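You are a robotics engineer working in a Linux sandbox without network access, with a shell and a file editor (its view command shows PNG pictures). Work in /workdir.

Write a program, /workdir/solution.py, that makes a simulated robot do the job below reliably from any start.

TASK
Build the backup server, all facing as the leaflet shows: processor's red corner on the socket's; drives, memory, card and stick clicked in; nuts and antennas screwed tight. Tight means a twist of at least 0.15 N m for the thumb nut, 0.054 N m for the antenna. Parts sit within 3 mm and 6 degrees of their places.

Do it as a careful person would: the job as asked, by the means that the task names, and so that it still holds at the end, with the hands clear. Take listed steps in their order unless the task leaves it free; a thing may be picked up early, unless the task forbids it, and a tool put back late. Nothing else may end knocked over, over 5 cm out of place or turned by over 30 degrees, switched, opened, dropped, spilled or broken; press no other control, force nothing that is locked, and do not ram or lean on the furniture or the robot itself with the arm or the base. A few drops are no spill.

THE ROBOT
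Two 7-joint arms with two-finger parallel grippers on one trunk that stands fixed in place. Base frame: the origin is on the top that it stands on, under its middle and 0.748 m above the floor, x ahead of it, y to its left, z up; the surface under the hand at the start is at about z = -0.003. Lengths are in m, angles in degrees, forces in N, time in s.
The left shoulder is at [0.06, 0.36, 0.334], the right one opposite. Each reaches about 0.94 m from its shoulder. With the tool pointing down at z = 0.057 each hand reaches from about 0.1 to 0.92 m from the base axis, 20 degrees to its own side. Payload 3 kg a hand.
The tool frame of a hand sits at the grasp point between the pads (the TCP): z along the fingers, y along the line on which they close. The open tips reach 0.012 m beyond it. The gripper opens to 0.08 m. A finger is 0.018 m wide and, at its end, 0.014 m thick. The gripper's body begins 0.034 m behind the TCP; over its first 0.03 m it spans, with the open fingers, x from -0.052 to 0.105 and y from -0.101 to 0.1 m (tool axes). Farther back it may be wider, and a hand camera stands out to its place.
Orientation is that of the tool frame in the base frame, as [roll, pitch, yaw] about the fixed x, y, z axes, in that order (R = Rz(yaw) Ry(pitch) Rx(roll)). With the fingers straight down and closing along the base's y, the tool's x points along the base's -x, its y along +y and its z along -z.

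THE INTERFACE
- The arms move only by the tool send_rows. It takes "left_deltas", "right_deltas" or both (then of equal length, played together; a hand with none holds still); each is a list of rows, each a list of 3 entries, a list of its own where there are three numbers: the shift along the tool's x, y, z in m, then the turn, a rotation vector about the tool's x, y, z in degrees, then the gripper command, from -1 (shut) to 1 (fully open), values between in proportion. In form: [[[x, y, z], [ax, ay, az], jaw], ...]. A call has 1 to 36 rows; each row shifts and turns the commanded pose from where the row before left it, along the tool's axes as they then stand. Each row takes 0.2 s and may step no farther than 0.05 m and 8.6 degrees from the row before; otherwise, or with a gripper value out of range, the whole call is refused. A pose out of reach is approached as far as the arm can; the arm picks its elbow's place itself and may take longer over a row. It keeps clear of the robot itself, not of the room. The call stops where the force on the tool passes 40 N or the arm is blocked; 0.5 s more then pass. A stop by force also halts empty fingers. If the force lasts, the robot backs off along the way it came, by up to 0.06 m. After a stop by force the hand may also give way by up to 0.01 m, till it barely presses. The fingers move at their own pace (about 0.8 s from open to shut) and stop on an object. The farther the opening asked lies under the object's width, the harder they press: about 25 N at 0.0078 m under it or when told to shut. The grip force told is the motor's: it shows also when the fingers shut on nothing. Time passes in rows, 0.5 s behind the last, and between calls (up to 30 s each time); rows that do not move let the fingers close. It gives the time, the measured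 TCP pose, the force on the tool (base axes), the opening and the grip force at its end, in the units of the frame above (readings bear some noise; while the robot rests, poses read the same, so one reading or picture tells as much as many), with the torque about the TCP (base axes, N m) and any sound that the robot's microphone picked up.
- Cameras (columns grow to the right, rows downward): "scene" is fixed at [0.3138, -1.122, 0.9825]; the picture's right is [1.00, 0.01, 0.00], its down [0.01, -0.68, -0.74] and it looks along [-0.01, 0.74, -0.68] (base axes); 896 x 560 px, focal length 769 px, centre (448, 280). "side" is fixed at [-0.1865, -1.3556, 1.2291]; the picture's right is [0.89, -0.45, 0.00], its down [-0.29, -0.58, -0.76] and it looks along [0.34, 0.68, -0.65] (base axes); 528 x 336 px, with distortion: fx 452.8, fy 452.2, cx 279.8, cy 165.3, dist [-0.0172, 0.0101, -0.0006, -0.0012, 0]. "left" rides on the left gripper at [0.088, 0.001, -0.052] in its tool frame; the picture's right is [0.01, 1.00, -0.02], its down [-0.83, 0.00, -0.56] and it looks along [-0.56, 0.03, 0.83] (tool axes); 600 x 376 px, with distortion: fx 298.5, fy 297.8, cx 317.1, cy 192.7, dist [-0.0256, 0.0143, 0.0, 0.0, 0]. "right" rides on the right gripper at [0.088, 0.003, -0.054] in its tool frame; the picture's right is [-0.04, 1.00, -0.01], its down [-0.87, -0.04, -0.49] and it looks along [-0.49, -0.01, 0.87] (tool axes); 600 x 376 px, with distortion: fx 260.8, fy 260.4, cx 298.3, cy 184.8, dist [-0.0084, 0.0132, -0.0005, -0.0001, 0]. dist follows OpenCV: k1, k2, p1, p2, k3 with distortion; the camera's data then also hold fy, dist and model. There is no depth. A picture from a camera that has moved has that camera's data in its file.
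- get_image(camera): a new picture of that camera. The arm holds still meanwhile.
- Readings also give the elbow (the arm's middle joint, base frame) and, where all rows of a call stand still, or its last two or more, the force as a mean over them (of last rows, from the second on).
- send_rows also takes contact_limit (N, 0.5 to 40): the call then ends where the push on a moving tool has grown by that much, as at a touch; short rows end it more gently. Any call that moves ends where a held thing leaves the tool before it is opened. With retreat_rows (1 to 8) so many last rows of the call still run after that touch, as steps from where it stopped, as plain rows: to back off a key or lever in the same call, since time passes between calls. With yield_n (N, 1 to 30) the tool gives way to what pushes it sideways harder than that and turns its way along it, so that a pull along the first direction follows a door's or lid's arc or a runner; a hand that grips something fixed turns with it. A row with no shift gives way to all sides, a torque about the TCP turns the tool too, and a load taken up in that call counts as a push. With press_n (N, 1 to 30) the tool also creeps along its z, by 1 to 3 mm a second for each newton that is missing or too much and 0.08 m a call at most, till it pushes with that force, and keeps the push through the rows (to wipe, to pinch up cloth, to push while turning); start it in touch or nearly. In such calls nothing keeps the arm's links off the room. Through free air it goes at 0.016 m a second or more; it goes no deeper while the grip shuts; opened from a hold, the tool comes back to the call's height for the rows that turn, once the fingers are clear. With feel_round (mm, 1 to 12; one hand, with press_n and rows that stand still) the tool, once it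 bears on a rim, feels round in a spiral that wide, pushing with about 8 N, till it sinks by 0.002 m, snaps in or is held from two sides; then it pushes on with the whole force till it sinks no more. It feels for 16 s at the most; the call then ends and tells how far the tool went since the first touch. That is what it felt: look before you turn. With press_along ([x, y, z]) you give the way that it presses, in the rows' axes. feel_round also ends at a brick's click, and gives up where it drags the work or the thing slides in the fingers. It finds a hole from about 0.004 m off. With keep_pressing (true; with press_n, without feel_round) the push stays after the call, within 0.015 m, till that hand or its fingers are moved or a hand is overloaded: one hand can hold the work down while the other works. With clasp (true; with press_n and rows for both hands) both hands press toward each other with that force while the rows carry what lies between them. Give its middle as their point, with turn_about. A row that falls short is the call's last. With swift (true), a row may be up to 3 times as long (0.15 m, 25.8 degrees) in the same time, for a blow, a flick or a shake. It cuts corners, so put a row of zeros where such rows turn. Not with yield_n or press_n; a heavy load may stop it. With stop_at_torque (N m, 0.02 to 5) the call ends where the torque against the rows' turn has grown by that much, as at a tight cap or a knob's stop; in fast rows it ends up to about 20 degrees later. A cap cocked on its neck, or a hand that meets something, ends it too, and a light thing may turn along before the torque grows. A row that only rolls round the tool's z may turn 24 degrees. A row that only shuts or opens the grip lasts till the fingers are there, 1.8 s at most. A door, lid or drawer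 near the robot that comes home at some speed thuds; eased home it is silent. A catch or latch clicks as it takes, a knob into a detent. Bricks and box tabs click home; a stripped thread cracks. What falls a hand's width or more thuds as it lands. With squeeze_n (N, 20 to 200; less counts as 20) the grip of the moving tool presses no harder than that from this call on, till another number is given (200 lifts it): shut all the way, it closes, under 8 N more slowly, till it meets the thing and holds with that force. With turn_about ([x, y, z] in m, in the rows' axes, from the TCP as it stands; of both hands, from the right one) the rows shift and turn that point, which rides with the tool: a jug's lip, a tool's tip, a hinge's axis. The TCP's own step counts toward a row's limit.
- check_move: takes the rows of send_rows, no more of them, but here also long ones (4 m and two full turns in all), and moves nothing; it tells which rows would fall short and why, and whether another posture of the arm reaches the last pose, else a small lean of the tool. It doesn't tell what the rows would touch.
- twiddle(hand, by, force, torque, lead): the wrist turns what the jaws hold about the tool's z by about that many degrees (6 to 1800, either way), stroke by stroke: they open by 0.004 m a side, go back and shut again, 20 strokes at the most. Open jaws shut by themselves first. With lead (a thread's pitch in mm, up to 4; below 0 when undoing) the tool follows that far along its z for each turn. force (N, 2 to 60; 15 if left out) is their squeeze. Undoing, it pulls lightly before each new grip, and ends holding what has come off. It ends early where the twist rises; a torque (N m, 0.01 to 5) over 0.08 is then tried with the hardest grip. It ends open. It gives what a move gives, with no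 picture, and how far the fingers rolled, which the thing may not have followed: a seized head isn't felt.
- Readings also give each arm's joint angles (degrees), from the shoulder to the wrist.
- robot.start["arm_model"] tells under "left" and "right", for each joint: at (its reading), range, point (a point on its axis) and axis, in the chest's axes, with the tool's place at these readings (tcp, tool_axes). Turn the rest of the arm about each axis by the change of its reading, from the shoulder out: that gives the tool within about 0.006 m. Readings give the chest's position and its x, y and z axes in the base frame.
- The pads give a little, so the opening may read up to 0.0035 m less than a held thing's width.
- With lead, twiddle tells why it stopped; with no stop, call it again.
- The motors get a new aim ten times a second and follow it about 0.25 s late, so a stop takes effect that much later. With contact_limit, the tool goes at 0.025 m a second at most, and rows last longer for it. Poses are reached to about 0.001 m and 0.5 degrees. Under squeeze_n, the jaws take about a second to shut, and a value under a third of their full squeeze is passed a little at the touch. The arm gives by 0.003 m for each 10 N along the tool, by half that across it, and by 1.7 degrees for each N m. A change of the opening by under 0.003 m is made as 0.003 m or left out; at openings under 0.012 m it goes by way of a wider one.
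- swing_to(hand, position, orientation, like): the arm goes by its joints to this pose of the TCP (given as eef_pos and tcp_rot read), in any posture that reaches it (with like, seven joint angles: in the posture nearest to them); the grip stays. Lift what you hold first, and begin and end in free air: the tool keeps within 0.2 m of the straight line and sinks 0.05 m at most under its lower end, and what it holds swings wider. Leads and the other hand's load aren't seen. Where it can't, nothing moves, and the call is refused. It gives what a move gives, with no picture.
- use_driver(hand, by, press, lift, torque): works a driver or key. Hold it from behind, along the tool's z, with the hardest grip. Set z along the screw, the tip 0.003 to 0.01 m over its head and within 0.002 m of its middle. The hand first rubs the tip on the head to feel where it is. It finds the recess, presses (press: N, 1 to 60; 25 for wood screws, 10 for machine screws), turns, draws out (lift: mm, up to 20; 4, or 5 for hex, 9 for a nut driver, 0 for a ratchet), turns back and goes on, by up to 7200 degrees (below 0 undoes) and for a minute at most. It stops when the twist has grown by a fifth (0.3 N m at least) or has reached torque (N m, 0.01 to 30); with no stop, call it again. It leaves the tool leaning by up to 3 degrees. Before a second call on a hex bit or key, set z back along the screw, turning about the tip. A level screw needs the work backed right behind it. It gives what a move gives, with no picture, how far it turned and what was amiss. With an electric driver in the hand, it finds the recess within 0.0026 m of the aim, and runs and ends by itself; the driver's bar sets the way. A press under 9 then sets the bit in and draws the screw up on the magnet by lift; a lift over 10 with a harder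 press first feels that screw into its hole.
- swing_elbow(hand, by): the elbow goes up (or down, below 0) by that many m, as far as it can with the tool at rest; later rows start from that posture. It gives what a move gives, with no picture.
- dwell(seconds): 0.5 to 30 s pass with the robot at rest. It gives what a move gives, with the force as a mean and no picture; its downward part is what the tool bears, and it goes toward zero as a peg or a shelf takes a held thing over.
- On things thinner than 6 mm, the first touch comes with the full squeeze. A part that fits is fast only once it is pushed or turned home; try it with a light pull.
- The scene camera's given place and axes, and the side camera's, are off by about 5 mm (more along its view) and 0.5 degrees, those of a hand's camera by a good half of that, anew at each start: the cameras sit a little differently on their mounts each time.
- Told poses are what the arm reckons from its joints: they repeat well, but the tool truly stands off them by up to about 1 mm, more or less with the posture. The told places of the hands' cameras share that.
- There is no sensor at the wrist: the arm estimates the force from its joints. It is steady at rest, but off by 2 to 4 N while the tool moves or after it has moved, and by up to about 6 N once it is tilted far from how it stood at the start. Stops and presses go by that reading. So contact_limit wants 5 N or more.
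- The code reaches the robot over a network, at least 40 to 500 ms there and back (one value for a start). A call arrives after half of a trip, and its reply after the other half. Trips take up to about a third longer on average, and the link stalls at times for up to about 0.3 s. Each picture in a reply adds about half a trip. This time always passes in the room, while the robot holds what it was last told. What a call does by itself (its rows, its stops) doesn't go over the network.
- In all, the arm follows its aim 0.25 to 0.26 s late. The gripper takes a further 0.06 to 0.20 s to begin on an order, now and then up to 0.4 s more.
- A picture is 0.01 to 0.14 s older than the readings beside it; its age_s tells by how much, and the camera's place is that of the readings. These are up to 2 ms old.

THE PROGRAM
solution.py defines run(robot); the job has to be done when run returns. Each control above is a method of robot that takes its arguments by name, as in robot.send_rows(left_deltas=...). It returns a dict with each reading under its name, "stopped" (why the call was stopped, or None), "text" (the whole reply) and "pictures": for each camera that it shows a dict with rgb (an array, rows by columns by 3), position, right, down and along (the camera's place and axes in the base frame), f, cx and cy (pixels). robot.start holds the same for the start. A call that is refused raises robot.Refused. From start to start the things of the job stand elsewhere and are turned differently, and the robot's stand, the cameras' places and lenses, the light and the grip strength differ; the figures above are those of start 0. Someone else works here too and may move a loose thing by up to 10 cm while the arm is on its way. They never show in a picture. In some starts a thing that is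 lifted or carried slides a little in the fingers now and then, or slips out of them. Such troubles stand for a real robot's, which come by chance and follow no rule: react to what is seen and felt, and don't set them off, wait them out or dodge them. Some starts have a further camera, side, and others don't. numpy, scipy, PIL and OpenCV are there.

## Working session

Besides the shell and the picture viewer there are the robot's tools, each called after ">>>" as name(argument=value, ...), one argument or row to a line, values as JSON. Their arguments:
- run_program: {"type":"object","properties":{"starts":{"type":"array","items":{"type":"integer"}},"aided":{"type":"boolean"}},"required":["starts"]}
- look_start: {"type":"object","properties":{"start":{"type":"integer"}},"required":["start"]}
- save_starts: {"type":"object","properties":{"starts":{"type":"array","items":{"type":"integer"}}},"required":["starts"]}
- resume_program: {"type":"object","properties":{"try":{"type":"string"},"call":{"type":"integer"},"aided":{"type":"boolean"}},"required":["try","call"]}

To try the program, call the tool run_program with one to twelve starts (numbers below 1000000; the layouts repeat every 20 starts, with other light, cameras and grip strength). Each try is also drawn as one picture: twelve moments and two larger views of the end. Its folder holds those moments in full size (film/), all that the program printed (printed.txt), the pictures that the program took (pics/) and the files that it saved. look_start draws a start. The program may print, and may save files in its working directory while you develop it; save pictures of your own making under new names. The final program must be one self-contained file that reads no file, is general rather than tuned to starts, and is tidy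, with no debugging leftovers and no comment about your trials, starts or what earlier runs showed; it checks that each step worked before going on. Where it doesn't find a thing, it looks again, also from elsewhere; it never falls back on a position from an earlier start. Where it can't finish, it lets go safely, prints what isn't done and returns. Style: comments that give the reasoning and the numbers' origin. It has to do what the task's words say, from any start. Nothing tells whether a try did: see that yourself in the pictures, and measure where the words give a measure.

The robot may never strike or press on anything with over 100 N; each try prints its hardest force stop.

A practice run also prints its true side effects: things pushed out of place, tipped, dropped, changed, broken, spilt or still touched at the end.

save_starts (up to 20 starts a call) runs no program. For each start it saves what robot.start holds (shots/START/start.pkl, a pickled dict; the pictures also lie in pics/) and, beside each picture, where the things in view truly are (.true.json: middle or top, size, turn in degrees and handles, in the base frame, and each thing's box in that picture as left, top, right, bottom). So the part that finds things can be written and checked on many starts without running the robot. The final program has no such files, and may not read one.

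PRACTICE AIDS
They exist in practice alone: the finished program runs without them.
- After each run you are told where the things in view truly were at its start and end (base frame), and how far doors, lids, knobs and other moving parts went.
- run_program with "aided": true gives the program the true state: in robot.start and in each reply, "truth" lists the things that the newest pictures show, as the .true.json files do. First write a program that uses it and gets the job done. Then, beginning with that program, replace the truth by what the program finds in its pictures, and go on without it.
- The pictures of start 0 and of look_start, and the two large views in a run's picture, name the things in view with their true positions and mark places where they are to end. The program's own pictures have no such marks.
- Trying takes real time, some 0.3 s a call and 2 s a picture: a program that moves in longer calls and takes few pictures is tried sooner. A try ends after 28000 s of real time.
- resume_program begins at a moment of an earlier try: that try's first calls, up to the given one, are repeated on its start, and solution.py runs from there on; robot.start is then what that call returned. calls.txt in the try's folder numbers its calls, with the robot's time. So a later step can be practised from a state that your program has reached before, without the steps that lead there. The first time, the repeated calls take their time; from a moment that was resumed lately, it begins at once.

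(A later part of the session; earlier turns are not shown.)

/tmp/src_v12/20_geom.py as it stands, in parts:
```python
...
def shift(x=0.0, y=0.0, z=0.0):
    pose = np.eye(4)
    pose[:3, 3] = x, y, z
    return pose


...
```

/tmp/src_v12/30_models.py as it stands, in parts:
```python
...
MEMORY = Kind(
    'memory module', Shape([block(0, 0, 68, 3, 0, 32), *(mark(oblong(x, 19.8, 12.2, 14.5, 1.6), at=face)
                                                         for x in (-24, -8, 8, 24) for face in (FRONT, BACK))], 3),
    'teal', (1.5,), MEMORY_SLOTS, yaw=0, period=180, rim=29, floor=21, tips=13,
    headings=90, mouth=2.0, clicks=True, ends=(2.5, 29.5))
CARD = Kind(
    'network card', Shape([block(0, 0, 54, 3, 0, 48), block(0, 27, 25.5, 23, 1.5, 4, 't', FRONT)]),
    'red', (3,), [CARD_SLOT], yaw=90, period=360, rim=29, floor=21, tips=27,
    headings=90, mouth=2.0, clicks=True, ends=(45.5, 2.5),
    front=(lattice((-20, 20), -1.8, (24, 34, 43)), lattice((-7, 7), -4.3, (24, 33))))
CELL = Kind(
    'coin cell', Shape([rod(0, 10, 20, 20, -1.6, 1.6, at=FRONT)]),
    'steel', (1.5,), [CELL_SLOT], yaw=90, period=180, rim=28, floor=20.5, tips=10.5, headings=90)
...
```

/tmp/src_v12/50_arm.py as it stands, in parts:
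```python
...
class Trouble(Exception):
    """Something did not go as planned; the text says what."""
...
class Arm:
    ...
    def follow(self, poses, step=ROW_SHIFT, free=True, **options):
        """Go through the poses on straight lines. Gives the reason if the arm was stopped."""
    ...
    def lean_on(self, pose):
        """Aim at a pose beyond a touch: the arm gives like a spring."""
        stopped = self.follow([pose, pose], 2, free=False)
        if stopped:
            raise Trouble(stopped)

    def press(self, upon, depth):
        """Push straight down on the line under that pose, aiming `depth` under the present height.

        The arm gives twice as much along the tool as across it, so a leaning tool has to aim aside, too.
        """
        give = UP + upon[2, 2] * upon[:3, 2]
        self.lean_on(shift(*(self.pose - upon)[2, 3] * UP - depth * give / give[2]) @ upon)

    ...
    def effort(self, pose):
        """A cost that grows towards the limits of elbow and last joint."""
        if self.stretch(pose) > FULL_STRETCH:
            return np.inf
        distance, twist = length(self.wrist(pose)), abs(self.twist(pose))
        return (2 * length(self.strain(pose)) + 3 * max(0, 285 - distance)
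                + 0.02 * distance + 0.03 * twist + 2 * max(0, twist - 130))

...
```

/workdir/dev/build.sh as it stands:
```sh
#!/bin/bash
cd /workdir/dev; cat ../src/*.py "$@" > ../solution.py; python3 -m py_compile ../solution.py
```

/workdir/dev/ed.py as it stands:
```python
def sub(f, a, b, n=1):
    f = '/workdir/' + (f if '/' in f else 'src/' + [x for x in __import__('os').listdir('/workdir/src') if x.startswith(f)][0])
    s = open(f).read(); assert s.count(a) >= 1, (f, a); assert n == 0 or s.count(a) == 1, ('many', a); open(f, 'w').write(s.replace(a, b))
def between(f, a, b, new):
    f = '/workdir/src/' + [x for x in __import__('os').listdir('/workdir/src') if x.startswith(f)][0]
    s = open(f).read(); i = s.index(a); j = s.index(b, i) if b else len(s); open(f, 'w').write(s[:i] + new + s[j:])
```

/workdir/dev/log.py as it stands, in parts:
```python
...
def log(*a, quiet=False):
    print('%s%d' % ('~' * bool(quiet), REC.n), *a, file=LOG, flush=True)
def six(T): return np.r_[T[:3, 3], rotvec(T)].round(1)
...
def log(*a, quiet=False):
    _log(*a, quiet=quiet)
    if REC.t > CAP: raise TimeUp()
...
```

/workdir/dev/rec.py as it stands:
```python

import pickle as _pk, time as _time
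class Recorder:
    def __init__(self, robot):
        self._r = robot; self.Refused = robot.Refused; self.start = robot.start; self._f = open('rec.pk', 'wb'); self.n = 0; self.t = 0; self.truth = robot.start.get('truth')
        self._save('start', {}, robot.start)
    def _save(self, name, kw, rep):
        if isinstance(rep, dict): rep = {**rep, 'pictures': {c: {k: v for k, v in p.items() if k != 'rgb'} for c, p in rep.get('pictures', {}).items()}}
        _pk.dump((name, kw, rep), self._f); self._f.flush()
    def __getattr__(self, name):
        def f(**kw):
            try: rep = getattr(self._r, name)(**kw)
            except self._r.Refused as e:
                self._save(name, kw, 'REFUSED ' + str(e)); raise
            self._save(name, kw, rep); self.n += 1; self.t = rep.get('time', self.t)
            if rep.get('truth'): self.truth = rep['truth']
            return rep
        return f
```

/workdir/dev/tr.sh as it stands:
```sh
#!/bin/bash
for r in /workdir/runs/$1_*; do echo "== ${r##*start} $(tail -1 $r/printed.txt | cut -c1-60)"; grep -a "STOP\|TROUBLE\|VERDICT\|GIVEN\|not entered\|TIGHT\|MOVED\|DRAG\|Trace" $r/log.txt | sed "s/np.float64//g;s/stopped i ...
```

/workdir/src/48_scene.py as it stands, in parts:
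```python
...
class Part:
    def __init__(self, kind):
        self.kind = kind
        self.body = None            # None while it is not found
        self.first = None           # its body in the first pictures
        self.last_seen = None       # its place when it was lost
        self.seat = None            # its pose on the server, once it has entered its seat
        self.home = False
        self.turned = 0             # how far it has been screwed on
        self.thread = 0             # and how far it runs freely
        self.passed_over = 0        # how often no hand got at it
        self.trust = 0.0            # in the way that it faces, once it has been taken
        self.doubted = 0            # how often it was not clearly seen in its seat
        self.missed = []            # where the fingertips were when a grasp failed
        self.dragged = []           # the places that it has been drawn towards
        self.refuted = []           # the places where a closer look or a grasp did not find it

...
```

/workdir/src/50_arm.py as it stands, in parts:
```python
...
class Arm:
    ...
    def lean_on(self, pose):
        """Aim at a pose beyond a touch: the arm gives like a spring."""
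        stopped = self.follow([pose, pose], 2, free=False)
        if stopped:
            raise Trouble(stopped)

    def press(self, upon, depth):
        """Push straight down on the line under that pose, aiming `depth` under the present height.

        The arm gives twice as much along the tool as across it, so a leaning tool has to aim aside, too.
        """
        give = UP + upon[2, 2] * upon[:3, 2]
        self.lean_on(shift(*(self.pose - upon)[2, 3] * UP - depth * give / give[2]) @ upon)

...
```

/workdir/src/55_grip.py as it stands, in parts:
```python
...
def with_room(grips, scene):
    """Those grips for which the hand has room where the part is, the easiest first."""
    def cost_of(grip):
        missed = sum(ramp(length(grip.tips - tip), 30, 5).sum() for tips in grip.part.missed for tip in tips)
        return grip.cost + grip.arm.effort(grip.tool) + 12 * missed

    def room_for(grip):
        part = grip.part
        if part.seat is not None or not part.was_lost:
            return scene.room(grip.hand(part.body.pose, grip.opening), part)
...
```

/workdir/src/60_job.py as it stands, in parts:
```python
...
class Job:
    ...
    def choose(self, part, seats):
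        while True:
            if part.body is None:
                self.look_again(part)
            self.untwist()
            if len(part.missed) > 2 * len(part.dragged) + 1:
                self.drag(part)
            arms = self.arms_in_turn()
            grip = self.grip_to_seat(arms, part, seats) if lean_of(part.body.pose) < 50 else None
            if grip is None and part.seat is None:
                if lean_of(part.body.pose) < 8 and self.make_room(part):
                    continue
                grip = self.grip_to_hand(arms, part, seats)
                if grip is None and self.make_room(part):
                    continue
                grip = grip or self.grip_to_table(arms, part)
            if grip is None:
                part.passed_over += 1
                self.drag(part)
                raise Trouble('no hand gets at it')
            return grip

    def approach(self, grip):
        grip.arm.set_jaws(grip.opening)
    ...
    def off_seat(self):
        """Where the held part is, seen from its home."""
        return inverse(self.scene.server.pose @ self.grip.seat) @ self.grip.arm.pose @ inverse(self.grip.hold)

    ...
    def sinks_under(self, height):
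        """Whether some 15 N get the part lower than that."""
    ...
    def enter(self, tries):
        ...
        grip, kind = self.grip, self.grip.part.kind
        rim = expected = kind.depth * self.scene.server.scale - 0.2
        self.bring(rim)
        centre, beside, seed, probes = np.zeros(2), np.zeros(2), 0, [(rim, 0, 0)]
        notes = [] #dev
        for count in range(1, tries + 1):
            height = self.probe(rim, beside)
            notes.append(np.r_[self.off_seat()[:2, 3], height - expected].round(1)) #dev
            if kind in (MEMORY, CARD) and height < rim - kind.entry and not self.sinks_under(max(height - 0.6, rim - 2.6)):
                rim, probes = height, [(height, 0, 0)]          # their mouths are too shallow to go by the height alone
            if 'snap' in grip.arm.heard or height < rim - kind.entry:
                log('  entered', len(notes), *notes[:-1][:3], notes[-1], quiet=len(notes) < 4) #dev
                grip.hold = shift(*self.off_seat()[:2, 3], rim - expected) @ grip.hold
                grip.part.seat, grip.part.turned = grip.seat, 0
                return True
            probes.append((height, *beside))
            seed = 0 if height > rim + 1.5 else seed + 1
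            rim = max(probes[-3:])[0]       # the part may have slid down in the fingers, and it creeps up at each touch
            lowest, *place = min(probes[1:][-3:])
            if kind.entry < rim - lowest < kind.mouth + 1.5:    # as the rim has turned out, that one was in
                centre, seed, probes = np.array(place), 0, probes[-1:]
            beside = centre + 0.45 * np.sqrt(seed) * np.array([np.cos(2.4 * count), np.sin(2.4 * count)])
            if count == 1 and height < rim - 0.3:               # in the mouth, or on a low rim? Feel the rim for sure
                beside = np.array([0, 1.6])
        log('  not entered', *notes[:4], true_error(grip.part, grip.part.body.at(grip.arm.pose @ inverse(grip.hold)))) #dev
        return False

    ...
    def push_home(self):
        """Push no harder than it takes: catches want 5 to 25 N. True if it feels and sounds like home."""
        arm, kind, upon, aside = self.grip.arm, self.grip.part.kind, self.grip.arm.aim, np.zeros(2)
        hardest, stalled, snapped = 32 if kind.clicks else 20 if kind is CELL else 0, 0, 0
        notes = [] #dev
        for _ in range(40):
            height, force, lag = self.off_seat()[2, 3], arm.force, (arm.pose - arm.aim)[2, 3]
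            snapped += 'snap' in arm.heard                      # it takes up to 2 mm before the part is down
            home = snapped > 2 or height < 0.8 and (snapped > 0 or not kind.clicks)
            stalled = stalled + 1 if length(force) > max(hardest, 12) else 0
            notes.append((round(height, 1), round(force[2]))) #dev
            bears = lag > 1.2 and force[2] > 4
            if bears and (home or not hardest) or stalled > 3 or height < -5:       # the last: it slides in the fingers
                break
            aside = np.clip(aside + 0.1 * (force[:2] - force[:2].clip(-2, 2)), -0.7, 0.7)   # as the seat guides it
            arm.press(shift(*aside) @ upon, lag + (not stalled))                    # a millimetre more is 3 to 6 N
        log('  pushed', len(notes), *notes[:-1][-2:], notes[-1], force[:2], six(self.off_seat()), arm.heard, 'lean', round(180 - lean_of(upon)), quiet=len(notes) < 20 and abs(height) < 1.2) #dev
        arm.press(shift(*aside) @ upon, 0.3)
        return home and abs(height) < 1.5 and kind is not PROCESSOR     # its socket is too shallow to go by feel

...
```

```bash
cd /workdir && cat dev/plates.py && python3 - <<'E'
exec(open('dev/ed.py').read())
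sub('50', '''        """Aim at a pose beyond a touch: the arm gives like a spring."""
        stopped = self.follow([pose, pose], 2, free=False)
        if stopped:
            raise Trouble(stopped)
''', '''        """Aim at a pose beyond a touch: the arm gives like a spring. True if that has passed its limit of 40 N."""
        stopped = self.follow([pose, pose], 2, free=False)
        if stopped and 'the force on the tool' not in stopped:
            raise Trouble(stopped)
        return bool(stopped)
''')
sub('50', "        self.lean_on(shift(*(self.pose - upon)", "        return self.lean_on(shift(*(self.pose - upon)")
sub('60', "hardest, stalled, snapped = 32 if kind.clicks else 20 if kind is CELL else 0, 0, 0", "hardest, stalled, snapped, at_limit = 32 if kind.clicks else 20 if kind is CELL else 0, 0, 0, False")
sub('60', """            if bears and (home or not hardest) or stalled > 3 or height < -5:       # the last: it slides in the fingers
""", """            if bears and (home or not hardest) or stalled > 3 or at_limit or height < -5:   # the last: the fingers slide
""")
sub('60', """            arm.press(shift(*aside) @ upon, lag + (not stalled))                    # a millimetre more is 3 to 6 N
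""", """            at_limit = arm.press(shift(*aside) @ upon, lag + (not stalled))                 # a mm more is 3 to 6 N
""")
between('60', "            if kind in (MEMORY, CARD) and height < rim - kind.entry and not", "                log('  entered'", """            inside = height < rim - kind.entry
            if kind in (MEMORY, CARD) and height < rim - 0.5:   # their mouths are too shallow to go by the height alone
                inside = self.sinks_under(max(height - 0.7, rim - 2.6))
                rim, probes = (rim, probes) if inside else (height, [(height, 0, 0)])
            if inside or 'snap' in grip.arm.heard:
""")
sub('60', """            if count == 1 and height < rim - 0.3:               # in the mouth, or on a low rim? Feel the rim for sure
                beside = np.array([0, 1.6])
""", "")
sub('48', "        self.missed = []  ", "        self.tried = []             # each (arm, hold) that has been chosen for it\n        self.missed = []  ")
sub('55', """        return grip.cost + grip.arm.effort(grip.tool) + 12 * missed
""", """        alike = sum(arm is grip.arm and (hold * grip.hold)[:3, :3].sum() > 2 for arm, hold in grip.part.tried)  # within 60 degrees
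        return grip.cost + grip.arm.effort(grip.tool) + 12 * missed + 15 * max(alike - 2, 0)
""")
sub('55', '"""Those grips for which the hand has room where the part is, the easiest first."""', '"""Those grips for which the hand has room where the part is: the easiest first, those that keep failing later."""')
sub('60', """                raise Trouble('no hand gets at it')
            return grip
""", """                raise Trouble('no hand gets at it')
            part.tried.append((grip.arm, grip.hold))
            return grip
""")
E
cat > dev/rimtest.py <<'E'

_probe = Job.probe
def probe_(job, rim, beside):
    g = job.grip
    if g.part.kind in (MEMORY, CARD) and not hasattr(g.part, 'tested') and sum(hasattr(p, 'tested') for p in job.scene.parts) != 1:
        g.part.tested = True
        h = _probe(job, rim, (0, 2.2))
        job.sinks_under(h)
        log('  RIMTEST', g.part.kind.name, round(g.width), round(h - rim, 1), six(job.off_seat()))
    g.part.tested = True
    return _probe(job, rim, beside)
Job.probe = probe_
E
bash dev/build.sh rec.py log.py plates.py rimtest.py; python3 dev/names.py
```

```text
LEAFLET_ORDER = [MEMORY, CARD]
UNDEFINED REC fill
UNDEFINED REC start_log
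UNDEFINED REC log
UNDEFINED LOG log
UNDEFINED REC true_error
UNDEFINED REC log
UNDEFINED REC run
UNDEFINED REC note_truth
UNDEFINED REC build_
UNDEFINED REC dump_case
UNDEFINED REC alook_
unused ['_time']
attrs {'sum'}
unused methods []
```

>>> run_program(
  starts=[179,189,190,185,211,206,184,218],
  aided=true,
)

```text
start 179: the program ran to its end; ended at 462 s after 285 calls; force stops 0; side effects: none; picture: runs/044_start179/film.png
truly, at the start (base frame, m): backup server middle [0.312, -0.113, 0.035], turned -68.0 degrees; coin cell middle [0.243, 0.174, 0.013], turned -10.0 degrees; processor middle [0.324, 0.142, 0.015], turned 5.0 degrees; heat sink middle [0.386, 0.275, 0.017], turned -88.0 degrees; cooling fan middle [0.474, 0.279, 0.009], turned -88.0 degrees; hard drive middle [0.265, -0.356, 0.052], turned -5.0 degrees; hard drive middle [0.333, -0.347, 0.052], turned 2.0 degrees; hard drive middle [0.382, -0.345, 0.052], turned 2.0 degrees; hard drive middle [0.431, -0.343, 0.052], turned 2.0 degrees; memory module middle [0.246, 0.267, 0.019], turned 99.0 degrees; memory module middle [0.292, 0.26, 0.019], turned 93.0 degrees; network card middle [0.292, -0.471, 0.027], turned -178.0 degrees; boot stick middle [0.363, -0.45, 0.029], turned -97.0 degrees; thumb nut middle [0.544, 0.149, 0.005], turned -96.0 degrees; antenna middle [0.519, -0.329, 0.052], turned -63.0 degrees; thumb nut middle [0.498, 0.118, 0.011], turned 179.0 degrees
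truly, at the end (base frame, m): backup server middle [0.312, -0.113, 0.035], turned -68.0 degrees; coin cell middle [0.243, 0.174, 0.013], turned -10.0 degrees; processor middle [0.324, 0.142, 0.015], turned 5.0 degrees; heat sink middle [0.386, 0.275, 0.017], turned -88.0 degrees; cooling fan middle [0.474, 0.279, 0.009], turned -88.0 degrees; hard drive middle [0.265, -0.355, 0.052], turned -5.0 degrees; hard drive middle [0.333, -0.347, 0.052], turned 2.0 degrees; hard drive middle [0.381, -0.345, 0.052], turned 2.0 degrees; hard drive middle [0.43, -0.343, 0.052], turned 2.0 degrees; memory module middle [0.331, -0.018, 0.032], turned -67.0 degrees; memory module middle [0.304, -0.029, 0.032], turned -68.0 degrees; network card middle [0.345, -0.09, 0.039], turned -68.0 degrees; boot stick middle [0.363, -0.449, 0.029], turned -97.0 degrees; thumb nut middle [0.544, 0.149, 0.005], turned -96.0 degrees; antenna middle [0.519, -0.329, 0.052], turned -63.0 degrees; thumb nut middle [0.498, 0.118, 0.011], turned 179.0 degrees
memory module: stopped in row 8 (right hand): the held thing left the tool; the commanded pose is now the measured one
Not done: cooling fan, heat sink, hard drive, hard drive, hard drive, hard drive, boot stick, antenna, antenna, processor, thumb nut, thumb nut, coin cell

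start 189: the program ran to its end; ended at 410 s after 250 calls; force stops 0; side effects: none; picture: runs/044_start189/film.png
truly, at the start (base frame, m): backup server middle [0.26, 0.057, 0.036], turned 13.0 degrees; coin cell middle [0.265, 0.309, 0.013], turned -7.0 degrees; processor middle [0.332, 0.26, 0.015], turned -179.0 degrees; heat sink middle [0.41, 0.391, 0.017], turned -97.0 degrees; cooling fan middle [0.502, 0.38, 0.009], turned -97.0 degrees; hard drive middle [0.207, -0.196, 0.055], turned -6.0 degrees; hard drive middle [0.244, -0.19, 0.055], turned -7.0 degrees; hard drive middle [0.331, -0.209, 0.055], turned -8.0 degrees; hard drive middle [0.362, -0.213, 0.055], turned -6.0 degrees; memory module middle [0.283, 0.391, 0.019], turned 84.0 degrees; memory module middle [0.347, 0.396, 0.019], turned 99.0 degrees; network card middle [0.196, -0.324, 0.028], turned 174.0 degrees; boot stick middle [0.245, -0.321, 0.03], turned 99.0 degrees; thumb nut middle [0.454, 0.243, 0.011], turned -92.0 degrees; antenna middle [0.419, -0.246, 0.055], turned 29.0 degrees; thumb nut middle [0.483, 0.197, 0.011], turned -178.0 degrees
truly, at the end (base frame, m): backup server middle [0.26, 0.057, 0.036], turned 13.0 degrees; coin cell middle [0.265, 0.309, 0.013], turned -7.0 degrees; processor middle [0.332, 0.26, 0.015], turned -179.0 degrees; heat sink middle [0.41, 0.391, 0.017], turned -97.0 degrees; cooling fan middle [0.502, 0.38, 0.009], turned -97.0 degrees; hard drive middle [0.208, -0.195, 0.055], turned -6.0 degrees; hard drive middle [0.244, -0.19, 0.055], turned -7.0 degrees; hard drive middle [0.331, -0.208, 0.055], turned -8.0 degrees; hard drive middle [0.362, -0.212, 0.055], turned -6.0 degrees; memory module middle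 [0.164, 0.091, 0.033], turned 13.0 degrees; memory module middle [0.171, 0.061, 0.034], turned -167.0 degrees; network card middle [0.24, 0.094, 0.041], turned 13.0 degrees; boot stick middle [0.245, -0.32, 0.03], turned 99.0 degrees; thumb nut middle [0.454, 0.243, 0.011], turned -92.0 degrees; antenna middle [0.419, -0.246, 0.055], turned 29.0 degrees; thumb nut middle [0.483, 0.197, 0.011], turned -178.0 degrees
Not done: cooling fan, heat sink, hard drive, hard drive, hard drive, hard drive, boot stick, antenna, antenna, processor, thumb nut, thumb nut, coin cell

start 190: the program ran to its end; ended at 420 s after 256 calls; force stops 0; side effects: none; picture: runs/044_start190/film.png
truly, at the start (base frame, m): backup server middle [0.291, -0.074, 0.041], turned -31.0 degrees; processor middle [0.329, 0.177, 0.019], turned 162.0 degrees; heat sink middle [0.407, 0.311, 0.021], turned -94.0 degrees; cooling fan middle [0.501, 0.306, 0.013], turned -94.0 degrees; hard drive middle [0.213, -0.31, 0.059], turned 0.0 degrees; hard drive middle [0.285, -0.302, 0.059], turned -4.0 degrees; hard drive middle [0.316, -0.301, 0.059], turned -4.0 degrees; hard drive middle [0.389, -0.309, 0.059], turned -4.0 degrees; memory module middle [0.285, 0.324, 0.023], turned 80.0 degrees; memory module middle [0.333, 0.31, 0.023], turned 82.0 degrees; network card middle [0.228, -0.429, 0.032], turned 176.0 degrees; boot stick middle [0.278, -0.445, 0.034], turned -100.0 degrees; thumb nut middle [0.411, 0.149, 0.015], turned 119.0 degrees; antenna middle [0.445, -0.336, 0.059], turned -77.0 degrees; thumb nut middle [0.511, 0.155, 0.015], turned 83.0 degrees; antenna middle [0.461, -0.418, 0.059], turned 176.0 degrees
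truly, at the end (base frame, m): backup server middle [0.291, -0.074, 0.041], turned -31.0 degrees; coin cell middle [0.276, 0.212, 0.017], turned 174.0 degrees; processor middle [0.329, 0.177, 0.019], turned 162.0 degrees; heat sink middle [0.407, 0.312, 0.021], turned -94.0 degrees; cooling fan middle [0.501, 0.306, 0.013], turned -94.0 degrees; hard drive middle [0.212, -0.309, 0.059], turned 0.0 degrees; hard drive middle [0.284, -0.302, 0.059], turned -4.0 degrees; hard drive middle [0.315, -0.301, 0.059], turned -4.0 degrees; hard drive middle [0.388, -0.308, 0.059], turned -4.0 degrees; memory module middle [0.246, 0.019, 0.037], turned -31.0 degrees; memory module middle [0.23, -0.008, 0.037], turned -32.0 degrees; network card middle [0.303, -0.032, 0.047], turned -31.0 degrees; boot stick middle [0.276, -0.444, 0.034], turned -100.0 degrees; thumb nut middle [0.411, 0.149, 0.015], turned 119.0 degrees; antenna middle [0.444, -0.336, 0.059], turned -77.0 degrees; thumb nut middle [0.511, 0.155, 0.015], turned 83.0 degrees
Not done: cooling fan, heat sink, hard drive, hard drive, hard drive, hard drive, boot stick, antenna, antenna, processor, thumb nut, thumb nut, coin cell

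start 185: the program ran to its end; ended at 409 s after 271 calls; force stops 0; side effects: none; picture: runs/044_start185/film.png
truly, at the start (base frame, m): backup server middle [0.335, -0.01, 0.028], turned 175.0 degrees; coin cell middle [0.266, 0.206, 0.007], turned -15.0 degrees; processor middle [0.307, 0.156, 0.009], turned -165.0 degrees; heat sink middle [0.385, 0.274, 0.011], turned -97.0 degrees; cooling fan middle [0.468, 0.265, 0.003], turned -97.0 degrees; hard drive middle [0.217, -0.336, 0.044], turned -4.0 degrees; hard drive middle [0.263, -0.339, 0.044], turned -4.0 degrees; hard drive middle [0.309, -0.342, 0.044], turned -4.0 degrees; hard drive middle [0.356, -0.345, 0.044], turned -4.0 degrees; memory module middle [0.25, 0.308, 0.013], turned 83.0 degrees; memory module middle [0.296, 0.299, 0.013], turned 91.0 degrees; network card middle [0.212, -0.452, 0.02], turned 176.0 degrees; boot stick middle [0.295, -0.439, 0.022], turned 76.0 degrees; thumb nut middle [0.362, 0.142, 0.005], turned 144.0 degrees; antenna middle [0.446, -0.35, 0.044], turned 127.0 degrees; thumb nut middle [0.385, 0.109, 0.005], turned -51.0 degrees
truly, at the end (base frame, m): backup server middle [0.335, -0.01, 0.028], turned 175.0 degrees; coin cell middle [0.266, 0.206, 0.007], turned -15.0 degrees; processor middle [0.307, 0.156, 0.009], turned -165.0 degrees; heat sink middle [0.385, 0.274, 0.011], turned -97.0 degrees; cooling fan middle [0.468, 0.265, 0.003], turned -97.0 degrees; hard drive middle [0.217, -0.335, 0.044], turned -4.0 degrees; hard drive middle [0.263, -0.339, 0.044], turned -4.0 degrees; hard drive middle [0.31, -0.342, 0.044], turned -4.0 degrees; hard drive middle [0.356, -0.345, 0.044], turned -4.0 degrees; memory module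 middle [0.407, -0.067, 0.025], turned -5.0 degrees; memory module middle [0.41, -0.039, 0.025], turned -5.0 degrees; network card middle [0.341, -0.048, 0.033], turned 174.0 degrees; boot stick middle [0.295, -0.439, 0.022], turned 76.0 degrees; thumb nut middle [0.362, 0.142, 0.005], turned 144.0 degrees; antenna middle [0.446, -0.349, 0.044], turned 127.0 degrees; thumb nut middle [0.385, 0.109, 0.005], turned -51.0 degrees
Not done: cooling fan, heat sink, hard drive, hard drive, hard drive, hard drive, boot stick, antenna, antenna, processor, thumb nut, thumb nut, coin cell

start 211: the program ran to its end; ended at 748 s after 441 calls; force stops 0; side effects: none; picture: runs/044_start211/film.png
truly, at the start (base frame, m): backup server middle [0.279, -0.097, 0.033], turned -26.0 degrees; processor middle [0.221, 0.136, 0.014], turned -163.0 degrees; heat sink middle [0.262, 0.269, 0.016], turned -80.0 degrees; cooling fan middle [0.345, 0.283, 0.008], turned -80.0 degrees; hard drive middle [0.203, -0.362, 0.049], turned 3.0 degrees; hard drive middle [0.244, -0.362, 0.049], turned 7.0 degrees; hard drive middle [0.317, -0.35, 0.049], turned 6.0 degrees; hard drive middle [0.384, -0.341, 0.049], turned 10.0 degrees; memory module middle [0.119, 0.245, 0.018], turned 88.0 degrees; memory module middle [0.198, 0.261, 0.018], turned 103.0 degrees; network card middle [0.24, -0.476, 0.025], turned -174.0 degrees; boot stick middle [0.314, -0.457, 0.027], turned -84.0 degrees; thumb nut middle [0.28, 0.148, 0.01], turned -75.0 degrees; antenna middle [0.418, -0.359, 0.049], turned 155.0 degrees; thumb nut middle [0.291, 0.109, 0.01], turned 148.0 degrees; antenna middle [0.443, -0.431, 0.049], turned -174.0 degrees
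truly, at the end (base frame, m): backup server middle [0.279, -0.096, 0.033], turned -26.0 degrees; processor middle [0.221, 0.136, 0.014], turned -163.0 degrees; heat sink middle [0.262, 0.269, 0.016], turned -80.0 degrees; cooling fan middle [0.345, 0.283, 0.008], turned -80.0 degrees; hard drive middle [0.203, -0.362, 0.049], turned 3.0 degrees; hard drive middle [0.244, -0.361, 0.049], turned 7.0 degrees; hard drive middle [0.318, -0.35, 0.049], turned 6.0 degrees; hard drive middle [0.384, -0.341, 0.049], turned 10.0 degrees; memory module middle [0.231, -0.017, 0.03], turned 154.0 degrees; memory module middle [0.219, -0.042, 0.03], turned 155.0 degrees; network card middle [0.287, -0.058, 0.037], turned -26.0 degrees; boot stick middle [0.314, -0.457, 0.027], turned -84.0 degrees; thumb nut middle [0.28, 0.148, 0.01], turned -75.0 degrees; antenna middle [0.418, -0.359, 0.049], turned 155.0 degrees; thumb nut middle [0.291, 0.109, 0.01], turned 148.0 degrees; antenna middle [0.443, -0.431, 0.049], turned -174.0 degrees
memory module: it is not home
memory module: it has slid too far
memory module: no hand gets it to its seat
Not done: cooling fan, heat sink, hard drive, hard drive, hard drive, hard drive, boot stick, antenna, antenna, processor, thumb nut, thumb nut, coin cell

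start 206: the program ran to its end; ended at 459 s after 301 calls; force stops 0; side effects: none; picture: runs/044_start206/film.png
truly, at the start (base frame, m): backup server middle [0.297, 0.071, 0.04], turned 152.0 degrees; coin cell middle [0.235, 0.314, 0.017], turned -14.0 degrees; processor middle [0.31, 0.268, 0.018], turned -11.0 degrees; heat sink middle [0.391, 0.401, 0.021], turned -95.0 degrees; cooling fan middle [0.483, 0.393, 0.012], turned -95.0 degrees; hard drive middle [0.22, -0.206, 0.058], turned -2.0 degrees; hard drive middle [0.254, -0.209, 0.058], turned -5.0 degrees; hard drive middle [0.288, -0.21, 0.058], turned -6.0 degrees; hard drive middle [0.378, -0.204, 0.058], turned -6.0 degrees; memory module middle [0.259, 0.419, 0.023], turned 85.0 degrees; memory module middle [0.291, 0.418, 0.023], turned 87.0 degrees; network card middle [0.194, -0.332, 0.031], turned 175.0 degrees; boot stick middle [0.25, -0.336, 0.033], turned 82.0 degrees; thumb nut middle [0.35, 0.224, 0.015], turned -136.0 degrees; antenna middle [0.431, -0.235, 0.058], turned -85.0 degrees; thumb nut middle [0.44, 0.226, 0.015], turned 21.0 degrees
truly, at the end (base frame, m): backup server middle [0.297, 0.071, 0.04], turned 152.0 degrees; coin cell middle [0.235, 0.314, 0.017], turned -14.0 degrees; processor middle [0.31, 0.268, 0.018], turned -11.0 degrees; heat sink middle [0.391, 0.401, 0.021], turned -95.0 degrees; cooling fan middle [0.483, 0.393, 0.012], turned -95.0 degrees; hard drive middle [0.191, 0.13, 0.071], turned 152.0 degrees; hard drive middle [0.217, 0.117, 0.072], turned 153.0 degrees; hard drive middle [0.288, -0.209, 0.058], turned -6.0 degrees; hard drive middle [0.378, -0.203, 0.058], turned -6.0 degrees; memory module middle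 [0.346, -0.018, 0.036], turned -27.0 degrees; memory module middle [0.361, 0.009, 0.036], turned -28.0 degrees; network card middle [0.288, 0.029, 0.044], turned 153.0 degrees; boot stick middle [0.25, -0.336, 0.033], turned 82.0 degrees; thumb nut middle [0.35, 0.224, 0.015], turned -136.0 degrees; antenna middle [0.432, -0.234, 0.058], turned -85.0 degrees; thumb nut middle [0.44, 0.226, 0.015], turned 21.0 degrees
Not done: cooling fan, heat sink, hard drive, hard drive, hard drive, hard drive, boot stick, antenna, antenna, processor, thumb nut, thumb nut, coin cell

start 184: the program ran to its end; ended at 706 s after 408 calls; force stops 0; side effects: none; picture: runs/044_start184/film.png
truly, at the start (base frame, m): backup server middle [0.305, -0.003, 0.037], turned -120.0 degrees; processor middle [0.295, 0.237, 0.018], turned 8.0 degrees; heat sink middle [0.353, 0.362, 0.02], turned -89.0 degrees; cooling fan middle [0.437, 0.363, 0.013], turned -89.0 degrees; hard drive middle [0.243, -0.258, 0.054], turned 0.0 degrees; hard drive middle [0.289, -0.258, 0.054], turned 0.0 degrees; hard drive middle [0.319, -0.263, 0.054], turned -3.0 degrees; hard drive middle [0.361, -0.263, 0.054], turned 14.0 degrees; memory module middle [0.243, 0.353, 0.022], turned 85.0 degrees; memory module middle [0.302, 0.366, 0.022], turned 98.0 degrees; network card middle [0.247, -0.374, 0.029], turned -180.0 degrees; boot stick middle [0.32, -0.383, 0.031], turned 80.0 degrees; thumb nut middle [0.342, 0.243, 0.015], turned 17.0 degrees; antenna middle [0.448, -0.286, 0.054], turned -17.0 degrees; thumb nut middle [0.451, 0.231, 0.015], turned -147.0 degrees; antenna middle [0.453, -0.35, 0.054], turned -180.0 degrees
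truly, at the end (base frame, m): backup server middle [0.304, -0.003, 0.037], turned -120.0 degrees; coin cell middle [0.234, 0.271, 0.016], turned -179.0 degrees; processor middle [0.295, 0.237, 0.018], turned 8.0 degrees; heat sink middle [0.353, 0.362, 0.02], turned -89.0 degrees; cooling fan middle [0.437, 0.363, 0.013], turned -89.0 degrees; hard drive middle [0.242, -0.258, 0.054], turned 0.0 degrees; hard drive middle [0.289, -0.258, 0.054], turned 0.0 degrees; hard drive middle [0.318, -0.263, 0.054], turned -3.0 degrees; hard drive middle [0.361, -0.263, 0.054], turned 14.0 degrees; memory module middle [0.386, 0.039, 0.034], turned 60.0 degrees; memory module middle [0.362, 0.053, 0.034], turned 60.0 degrees; network card middle [0.341, -0.013, 0.042], turned -119.0 degrees; boot stick middle [0.319, -0.383, 0.031], turned 80.0 degrees; thumb nut middle [0.342, 0.243, 0.015], turned 17.0 degrees; antenna middle [0.448, -0.286, 0.054], turned -17.0 degrees; thumb nut middle [0.451, 0.231, 0.015], turned -147.0 degrees
memory module: the hand fell short
memory module: the hand fell short
network card: stopped in row 8 (right hand): the held thing left the tool; the commanded pose is now the measured one
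network card: the hand fell short
Not done: cooling fan, heat sink, hard drive, hard drive, hard drive, hard drive, boot stick, antenna, antenna, processor, thumb nut, thumb nut, coin cell

start 218: the program ran to its end; ended at 402 s after 266 calls; force stops 0; side effects: none; picture: runs/044_start218/film.png
truly, at the start (base frame, m): backup server middle [0.333, -0.064, 0.031], turned -178.0 degrees; coin cell middle [0.242, 0.204, 0.009], turned -5.0 degrees; processor middle [0.323, 0.163, 0.011], turned -161.0 degrees; heat sink middle [0.381, 0.297, 0.013], turned -90.0 degrees; cooling fan middle [0.469, 0.298, 0.005], turned -90.0 degrees; hard drive middle [0.243, -0.333, 0.048], turned 1.0 degrees; hard drive middle [0.308, -0.323, 0.048], turned 1.0 degrees; hard drive middle [0.357, -0.323, 0.048], turned 0.0 degrees; hard drive middle [0.383, -0.335, 0.048], turned -5.0 degrees; memory module middle [0.241, 0.277, 0.015], turned 96.0 degrees; memory module middle [0.294, 0.31, 0.015], turned 93.0 degrees; network card middle [0.263, -0.445, 0.023], turned -180.0 degrees; boot stick middle [0.344, -0.444, 0.025], turned 113.0 degrees; thumb nut middle [0.461, 0.156, 0.007], turned 138.0 degrees; antenna middle [0.476, -0.308, 0.048], turned -85.0 degrees; thumb nut middle [0.402, 0.11, 0.0], turned 59.0 degrees
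truly, at the end (base frame, m): backup server middle [0.333, -0.064, 0.031], turned -178.0 degrees; coin cell middle [0.242, 0.204, 0.009], turned -5.0 degrees; processor middle [0.323, 0.163, 0.011], turned -161.0 degrees; heat sink middle [0.381, 0.297, 0.013], turned -90.0 degrees; cooling fan middle [0.469, 0.298, 0.005], turned -90.0 degrees; hard drive middle [0.243, -0.333, 0.048], turned 1.0 degrees; hard drive middle [0.308, -0.323, 0.048], turned 1.0 degrees; hard drive middle [0.357, -0.323, 0.048], turned 0.0 degrees; hard drive middle [0.383, -0.335, 0.048], turned -5.0 degrees; memory module middle [0.416, -0.113, 0.028], turned 2.0 degrees; memory module middle [0.415, -0.084, 0.028], turned 2.0 degrees; network card middle [0.345, -0.102, 0.036], turned -178.0 degrees; boot stick middle [0.344, -0.444, 0.025], turned 113.0 degrees; thumb nut middle [0.462, 0.156, 0.007], turned 138.0 degrees; antenna middle [0.476, -0.308, 0.048], turned -86.0 degrees; thumb nut middle [0.402, 0.11, 0.0], turned 59.0 degrees
Not done: cooling fan, heat sink, hard drive, hard drive, hard drive, hard drive, boot stick, antenna, antenna, processor, thumb nut, thumb nut, coin cell
```

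```bash
cd /workdir && cat > dev/plates_stat.py <<'E'
import glob,re,sys
for r in sorted(glob.glob(f'runs/{sys.argv[1]}_*')):
    cur=None; out=[]
    for l in open(r+'/log.txt',errors='ignore'):
        l=re.sub(r'\s+',' ',l.replace('np.float64','')).strip()
        if '== ' in l: cur=l.split('== ')[1][:3]
        if cur in('mem','net'):
            if ' width ' in l: out.append('| '+cur[0]+l.split()[2][:2])
            if 'sunk' in l: out.append('S'+l.split()[-1])
            if 'RIMTEST' in l: out.append('rim@'+l.split(' [')[0].split()[-1]+';')
            if 'entered' in l:
                v=[[float(x) for x in g.split()] for g in re.findall(r'\[([^\]]*)\]',l)]
                out.append(('NOT' if 'not' in l else 'n'+l.split()[2])+' '+' '.join('%g'%(a[2]) for a in v[:4]))
            if 'pushed' in l: out.append('P'+l.split()[2]+('s' if 'snap' in l else '-'))
    print(r[-3:],' '.join(out))
E
python3 dev/plates_stat.py 044; grep -a -B9 "fell short" runs/044_start184/log.txt | sed 's/np.float64//g;s/  */ /g' | cut -c1-140 | head -40; echo; grep -a -B9 "TROUBLE" runs/044_start211/log.txt | sed 's/np.float64//g;s/  */ /g' | cut -c1-160 | head -34
```

```text
179 | m66 | m66 S0.1 rim@1.5; S0.4 n1 -1.2 P14s | m66 S0.8 n1 -1.5 P11s | n4. S0.0 rim@0.7; S0.9 n1 -1 P11s
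184 | m62 S0.1 rim@0.7; S-0.2 NOT -1.4 -1.6 -1.4 -1.2 S0.5 n1 -0.8 P13s | m63 S-0.0 S-0.3 | m63 S0.4 n1 -0.9 P14s | n4. | n43 | n4. S0.1 rim@0.3; S0.8 n1 -1.4 P10s
185 | m63 S0.4 rim@-0.4; S1.8 n1 -2 P10s | m63 S0.2 n1 -0.8 P14s | n4. S0.0 rim@0.8; S0.9 n3 1.1 0.9 -0.4 P10s
189 | m70 S0.3 rim@0.2; S1.0 n1 -1 P12s | m3. S0.7 n1 -1.1 P13s | n55 S0.2 rim@0.6; S1.7 n1 -1.6 P9s
190 | m70 S0.4 rim@1.3; S0.9 n1 -1.4 P12s | m70 S1.0 n1 -0.8 P12s | n5. S5.0 rim@-3.2; S7.8 n1 -3.1 P11s
206 | m69 S1.0 rim@-0.9; S0.3 n1 -0.7 P14s | m69 S0.2 n1 -0.6 P13s
211 | m1. S0.2 rim@0.7; S1.1 n1 -1.3 P18- | m64 S-0.7 NOT 0.4 0.2 0.2 0.1 | m62 | m28 | m62 S1.2 n1 -2 P10s | m62 S0.5 n1 -1.3 P12s | n4. S0.1 rim@0.3; S1.1 n1 -1 P11s
218 | m66 S0.4 rim@0.6; S-0.5 S1.3 n5 -0.2 -0 -0.7 -1.2 P16s | m66 S0.5 n1 -1 P14s | n4. S0.0 rim@0.8; S0.7 n1 -1.5 P11s
~178 option (29, (14.0)) right w 63 lean 0 along 0
~186 located 2 [-0.3 0.1 -0. 0. 0. -0.2] 0.78 0.27 0 [-0.1 -0.5 -0.2] y0 t0 
~189 pre 0.84 [-0.1 -0.5 -0.2] y0 t0
~191 width 63.3 63.0 31.1 [0.4 0.2 1.4]
~194 held 0.82 0.83 [ 0.5 0.7 0. 1.8 -0.3 0.1] [ 0.6 -0.2 -0.3] y0 t0
~194 server 1 [ 0.1 -0.4 0.1 0. 0. -0. ] [(0.72), (0.72)]
~196 held 0.79 0.8 [ 0.4 0.6 -0.2 2. -0.3 0. ] [ 0.2 -0.2 -0.8] y0 t0
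~196 server 2 [ 0.2 0.1 -0. 0. 0. -0.1] [(0.62), (0.62)]
201 sunk -0.0
203 TROUBLE the hand fell short
205 == memory module [362. 53. 59.] 343s
~207 held 0.82 0.83 [ 0.1 0.7 0.2 1.8 -0.3 0. ] [-0.5 0.3 -0.8] y0 t0
~207 server 1 [-0. -0.1 -0. -0. -0. 0.2] [(0.72), (0.72)]
~209 held 0.8 0.81 [ 0.1 0.8 0.1 1.9 -0.2 -0. ] [-0.2 0.3 -0.1] y0 t0
~209 server 2 [ 0.1 0. 0. 0. 0. -0. ] [(0.64), (0.64)]
214 sunk -0.3
216 TROUBLE the hand fell short
--
289 STOP stopped in row 8 (right hand): the held thing left the tool; the commanded pose is now the measured one thud [ 288. -350. 194.]
289 TROUBLE stopped in row 8 (right hand): the held thing left the tool; the commanded pose 
290 == network card None 494s
~308 server 4 [-0.3 0.2 0.4 -0. -0. 0. ] [(0.68), (0.68)]
308 found network card 0.74 (array([-1. , 0.74]), array([ 227.6, -365.8, 19.6, -70.8, 66.9, -66.9]), '[ 0.5 -0.3 0.1] y-69 t90')
330 pick (369, (4.9)) right w 44 lean 30 [ 22.5 -13.8 22.3 29.6 -110.4 -110.4]
336 located 2 [-0. -0.1 -0.2 -0. 0.1 0. ] 0.66 0.27 90 [ 0.5 -0.2 0.3] y-69 t90 [0.75, 0.0]
~339 pre 0.72 [ 0.5 -0.2 0.3] y-69 t90
~341 width 43.5 44.5 31.0 [0.4 1.5 0.8]
343 TROUBLE the hand fell short

~124 server 1 [ 0.2 -0.8 0.1 -0. -0. 0. ] [(0.64), (0.64)]
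~126 server 2 [ 0.3 0.2 -0. 0. 0. -0.1] [(0.58), (0.58)]
131 sunk 0.2
131 RIMTEST memory module 2 0.7 [-0.3 1.6 8. 0.1 -0.1 -0.2]
~136 sunk 1.1
~136 entered 1 [ 0. -0.7 -1.3]
~154 pushed 18 ((0.8), 35) ((0.8), 35) ((0.7), 35) [-2.4 -5.5] [-1.2 -0.5 0.7 -0.1 0.1 -0.1] lean 20
~163 server 2 [-0.4 -0.1 0.5 0. 0. -0. ] [(0.58), (0.58)]
163 seated [ 0.8 -0.5 2. ] 4.1 0.71 true [-0.7 -0.7 1.3] y0 t4
163 TROUBLE it is not home
--
184 untwist 190 [ 5. 26. 51. 148. -54. 24. -12.] [-56. 40. 131. 137. -31. 75. -24.]
186 held 0.23 0.64 [ 0.7 0.4 3.5 2. -0.1 0.1] [ 0.5 -0.4 2.4] y0 t1
~186 server 1 [-0.6 1. 0.4 -0. -0. 0.2] [(0.67), (0.67)]
~188 held 0.65 0.65 [ 1. -0.7 -0.4 -0.2 -0.2 0.1] [ 0.3 -0.7 -1.3] y0 t2
~188 server 2 [-0. 0.1 0.2 0. 0. -0. ] [(0.61), (0.61)]
207 sunk -0.7
211 not entered [ 0.1 -0.2 0.4] [ 0. -0.2 0.2] [-0. -1.3 0.2] [0.3 0.1 0.1] [-0.2 1.1 -0.1] y-2 t8
213 held 0.38 0.66 [ 0.5 3.3 1.9 9.8 0.9 -0.8] [ 0.1 1.6 -0.2] y-2 t7
213 open place [360. 50. 11.]
218 TROUBLE it has slid too far
221 == memory module [361. 49. 12.] 366s
~223 untwist 190 [-13. 19. 59. 142. -38. 43. -14.] [ 39. -16. 9. 131. -6. 74. -40.]
~223 option (17, (16.8)) left w 64 lean 0 along 0
231 located 2 [ 0.9 -1.8 0.3 1.4 126.1 126.4] 0.46 0.27 90 [0.7 0.1 0. ] y0 t90 
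235 pick (10, (4.2)) right w 64 lean 0 [ 0. 10.9 15. 69.3 -69.3 69.3]
241 located 2 [ 0.4 -0.2 0.8 -0. -0.6 -0. ] 0.67 0.27 90 [ 0.4 0.3 -0.8] y0 t90 
~244 pre 0.7 [ 0.4 0.3 -0.8] y0 t90
~246 width 62.2 63.5 35.3 [-1.2 -0.9 0.5]
273 open place [360. 170. -3.]
279 TROUBLE no hand gets it to its seat
```

```bash
cd /workdir && cat dev/seq.py | head -30; grep -a -A14 "MAKE ROOM" runs/044_start206/log.txt | sed 's/np.float64//g;s/  */ /g' | cut -c1-130 | head -34; grep -ac "MAKE ROOM" runs/04[01]_*/log.txt | grep -v ':0'
```

```text
exec(open('/workdir/dev/lib.py').read())
run, n0, n1, ref = sys.argv[1], *map(int, sys.argv[2:5]); only = len(sys.argv) > 5
R = [r for r in records('/workdir/runs/' + run) if isinstance(r[2], dict)]
P = pickle.load(open('/workdir/runs/%s/cal.pk' % run, 'rb'))[0]
h = 'left' if 'left_deltas' in R[ref][1] else 'right'; p0 = np.array(R[ref][2][h + '_eef_pos']) * 1e3
for n in range(n0, n1 + 1):
    name, kw, r = R[n]
    if 'left_eef_pos' in r and name != 'get_image' and (not only or 'contact_limit' in kw):
        print('%d %s F%s w%.1f %s;' % (n, ((np.array(r[h + '_eef_pos']) * 1e3 - p0) @ P[:3, :3]).round(1), np.round(r[h + '_force'] @ P[:3, :3]).astype(int), r[h + '_gripper_width'] * 1e3, r.get('heard') or ''), end=' ')
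print(R[ref][2][h + '_tcp_rot'], np.round(R[ref][2][h + '_joint angles']))
182 MAKE ROOM
182 == hard drive [ 219. -206. 58.] 279s
182 option (110, (12.8)) left w 72 lean 15 along 0
~190 located 2 [-0.9 -0.2 -0.6 -0. -0. -0.1] 0.69 0.27 0 [ 0.9 -0.5 0.8] y0 t0 [0.29, 0.0]
~193 pre 0.71 [ 0.9 -0.5 0.8] y0 t0
~195 width 71.8 71.5 36.7 [0.3 0.6 2.6]
~198 held 0.7 0.7 [ 0.1 0.5 0.3 0.5 0. -0.3] [0. 0.2 1.2] y0 t0
~198 server 1 [-0.4 0.1 -0. 0. 0. 0. ] [(0.6), (0.6)]
~200 held 0.7 0.71 [ 0. 0.2 0.3 0.5 -0. -0.3] [-0.4 0.6 0.9] y-1 t0
~200 server 2 [ 0.4 -0. -0.4 -0. -0. -0. ] [(0.6), (0.6)]
~202 entered 1 [-0.1 -0.2 -4.1]
~208 untwist 120 [ 9. -41. 55. 168. 44. 63. -4.] [ 50. -40. 5. 160. 10. 77. 22.]
208 option (125, (6.1)) left w 56 lean 10 along 0
209 option (147, (6.5)) left w 56 lean 10 along 0
210 option (148, (3.3)) left w 56 lean 15 along 0
--
220 MAKE ROOM
220 == hard drive [ 253. -208. 58.] 327s
~220 option (34, (15.7)) left w 72 lean 10 along 0
~228 located 2 [-1.1 -0.1 -0.5 0. 0. -0.2] 0.69 0.27 0 [ 0.4 -0.8 0.8] y0 t0 [0.29, 0.0]
~231 pre 0.71 [ 0.4 -0.8 0.8] y0 t0
~233 width 71.8 71.5 36.9 [-0.5 1.2 1.2]
~236 held 0.64 0.65 [ 0.6 -0.1 1.3 0.7 -0.4 0.1] [ 0.1 -0. 1.2] y1 t0
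~236 server 1 [ 0.3 0.2 -0. -0. -0. -0.1] [(0.57), (0.58)]
~238 held 0.57 0.58 [ 0.2 -0. 1.4 0.9 -0.2 0.2] [-0.3 -0.4 1.9] y1 t0
~238 server 2 [ 0.1 -0.3 -0.1 0. 0. 0.1] [(0.56), (0.56)]
~240 entered 1 [-0.1 0.6 -4.4]
~244 option (60, (12.8)) left w 56 lean 25 along 0
~252 located 2 [ 1.2 -0.6 -1.3 0. 0. 0.3] 0.59 0.4 0 [-0.3 1.2 0.4] y0 t2 [0.0, -0.63]
~255 pre 0.51 [-0.3 1.2 0.4] y0 t2
~257 width 55.2 55.5 37.6 [-1.2 0.1 2.7]
runs/040_start187/log.txt:1
runs/040_start189/log.txt:2
runs/041_start206/log.txt:2
```

```bash
cd /workdir && python3 dev/seq.py 044_start206 200 206 202; grep -a -A30 "== hard drive" runs/041_start206/log.txt | grep -a "== hard\|pushed\|entered" | sed 's/np.float64//g;s/  */ /g' | cut -c1-130 | tail -12
```

```text
201 [ 0.1  0.  21.9] F[1 0 0] w71.8 ; 202 [0. 0. 0.] F[ 1 -2  0] w71.8 ; 203 [ -0.1  -0.  -22.3] F[ 1 -1  1] w71.8 ; 204 [  0.1  -0.3 -31.1] F[ 2  0 -1] w71.8 snap; 205 [ -0.2  -0.1 -29.9] F[ 1 -1  0] w77.7 ; 206 [-0.3  0.1 25.5] F[ 0 -1  1] w77.7 ; [179.9, -14.8, 152.7] [  6. -35.  60. 168.  46.  57.  -5.]
~527 entered 2 [ 0.4 -0.6 -2.5] [-0.3 -0.7 -2.8]
~528 pushed 1 ((0.3), 9) [ 1.5 -3.4] [ 0.5 0.3 0.3 -0.1 0.1 0.4] lean 10
1014 == hard drive [ 287. -210. 57.] 1790s
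~1036 entered 1 [ 0.1 -0. -4.9]
~1040 pushed 3 ((1.1), -4) ((1.1), 2) ((1.1), 4) [-1.2 2.6] [-0.2 -0.4 1.1 0. 0.1 -0.1] snap lean 0
1043 == hard drive [ 377. -204. 57.] 1842s
~1068 entered 1 [-0.3 0.5 -4. ]
~1075 pushed 6 ((1.0), 7) ((0.9), 10) ((0.9), 13) [-0.1 -4.3] [ 0. 0.2 0.9 0. -0.2 0.2] snap lean 0
1078 == hard drive [215. 117. 70.] 1906s
~1100 pushed 13 ((1.1), 33) ((1.1), 32) ((1.1), 32) [ -0.7 -11.8] [ 0.1 0. 1.1 0.1 -0.3 0. ] lean 0
1112 == hard drive [189. 131. 71.] 1940s
~1135 pushed 14 ((1.0), 33) ((1.0), 33) ((1.0), 33) [-3. -9.5] [-0.2 -0. 1. 0. 0. 0.3] lean 0
```

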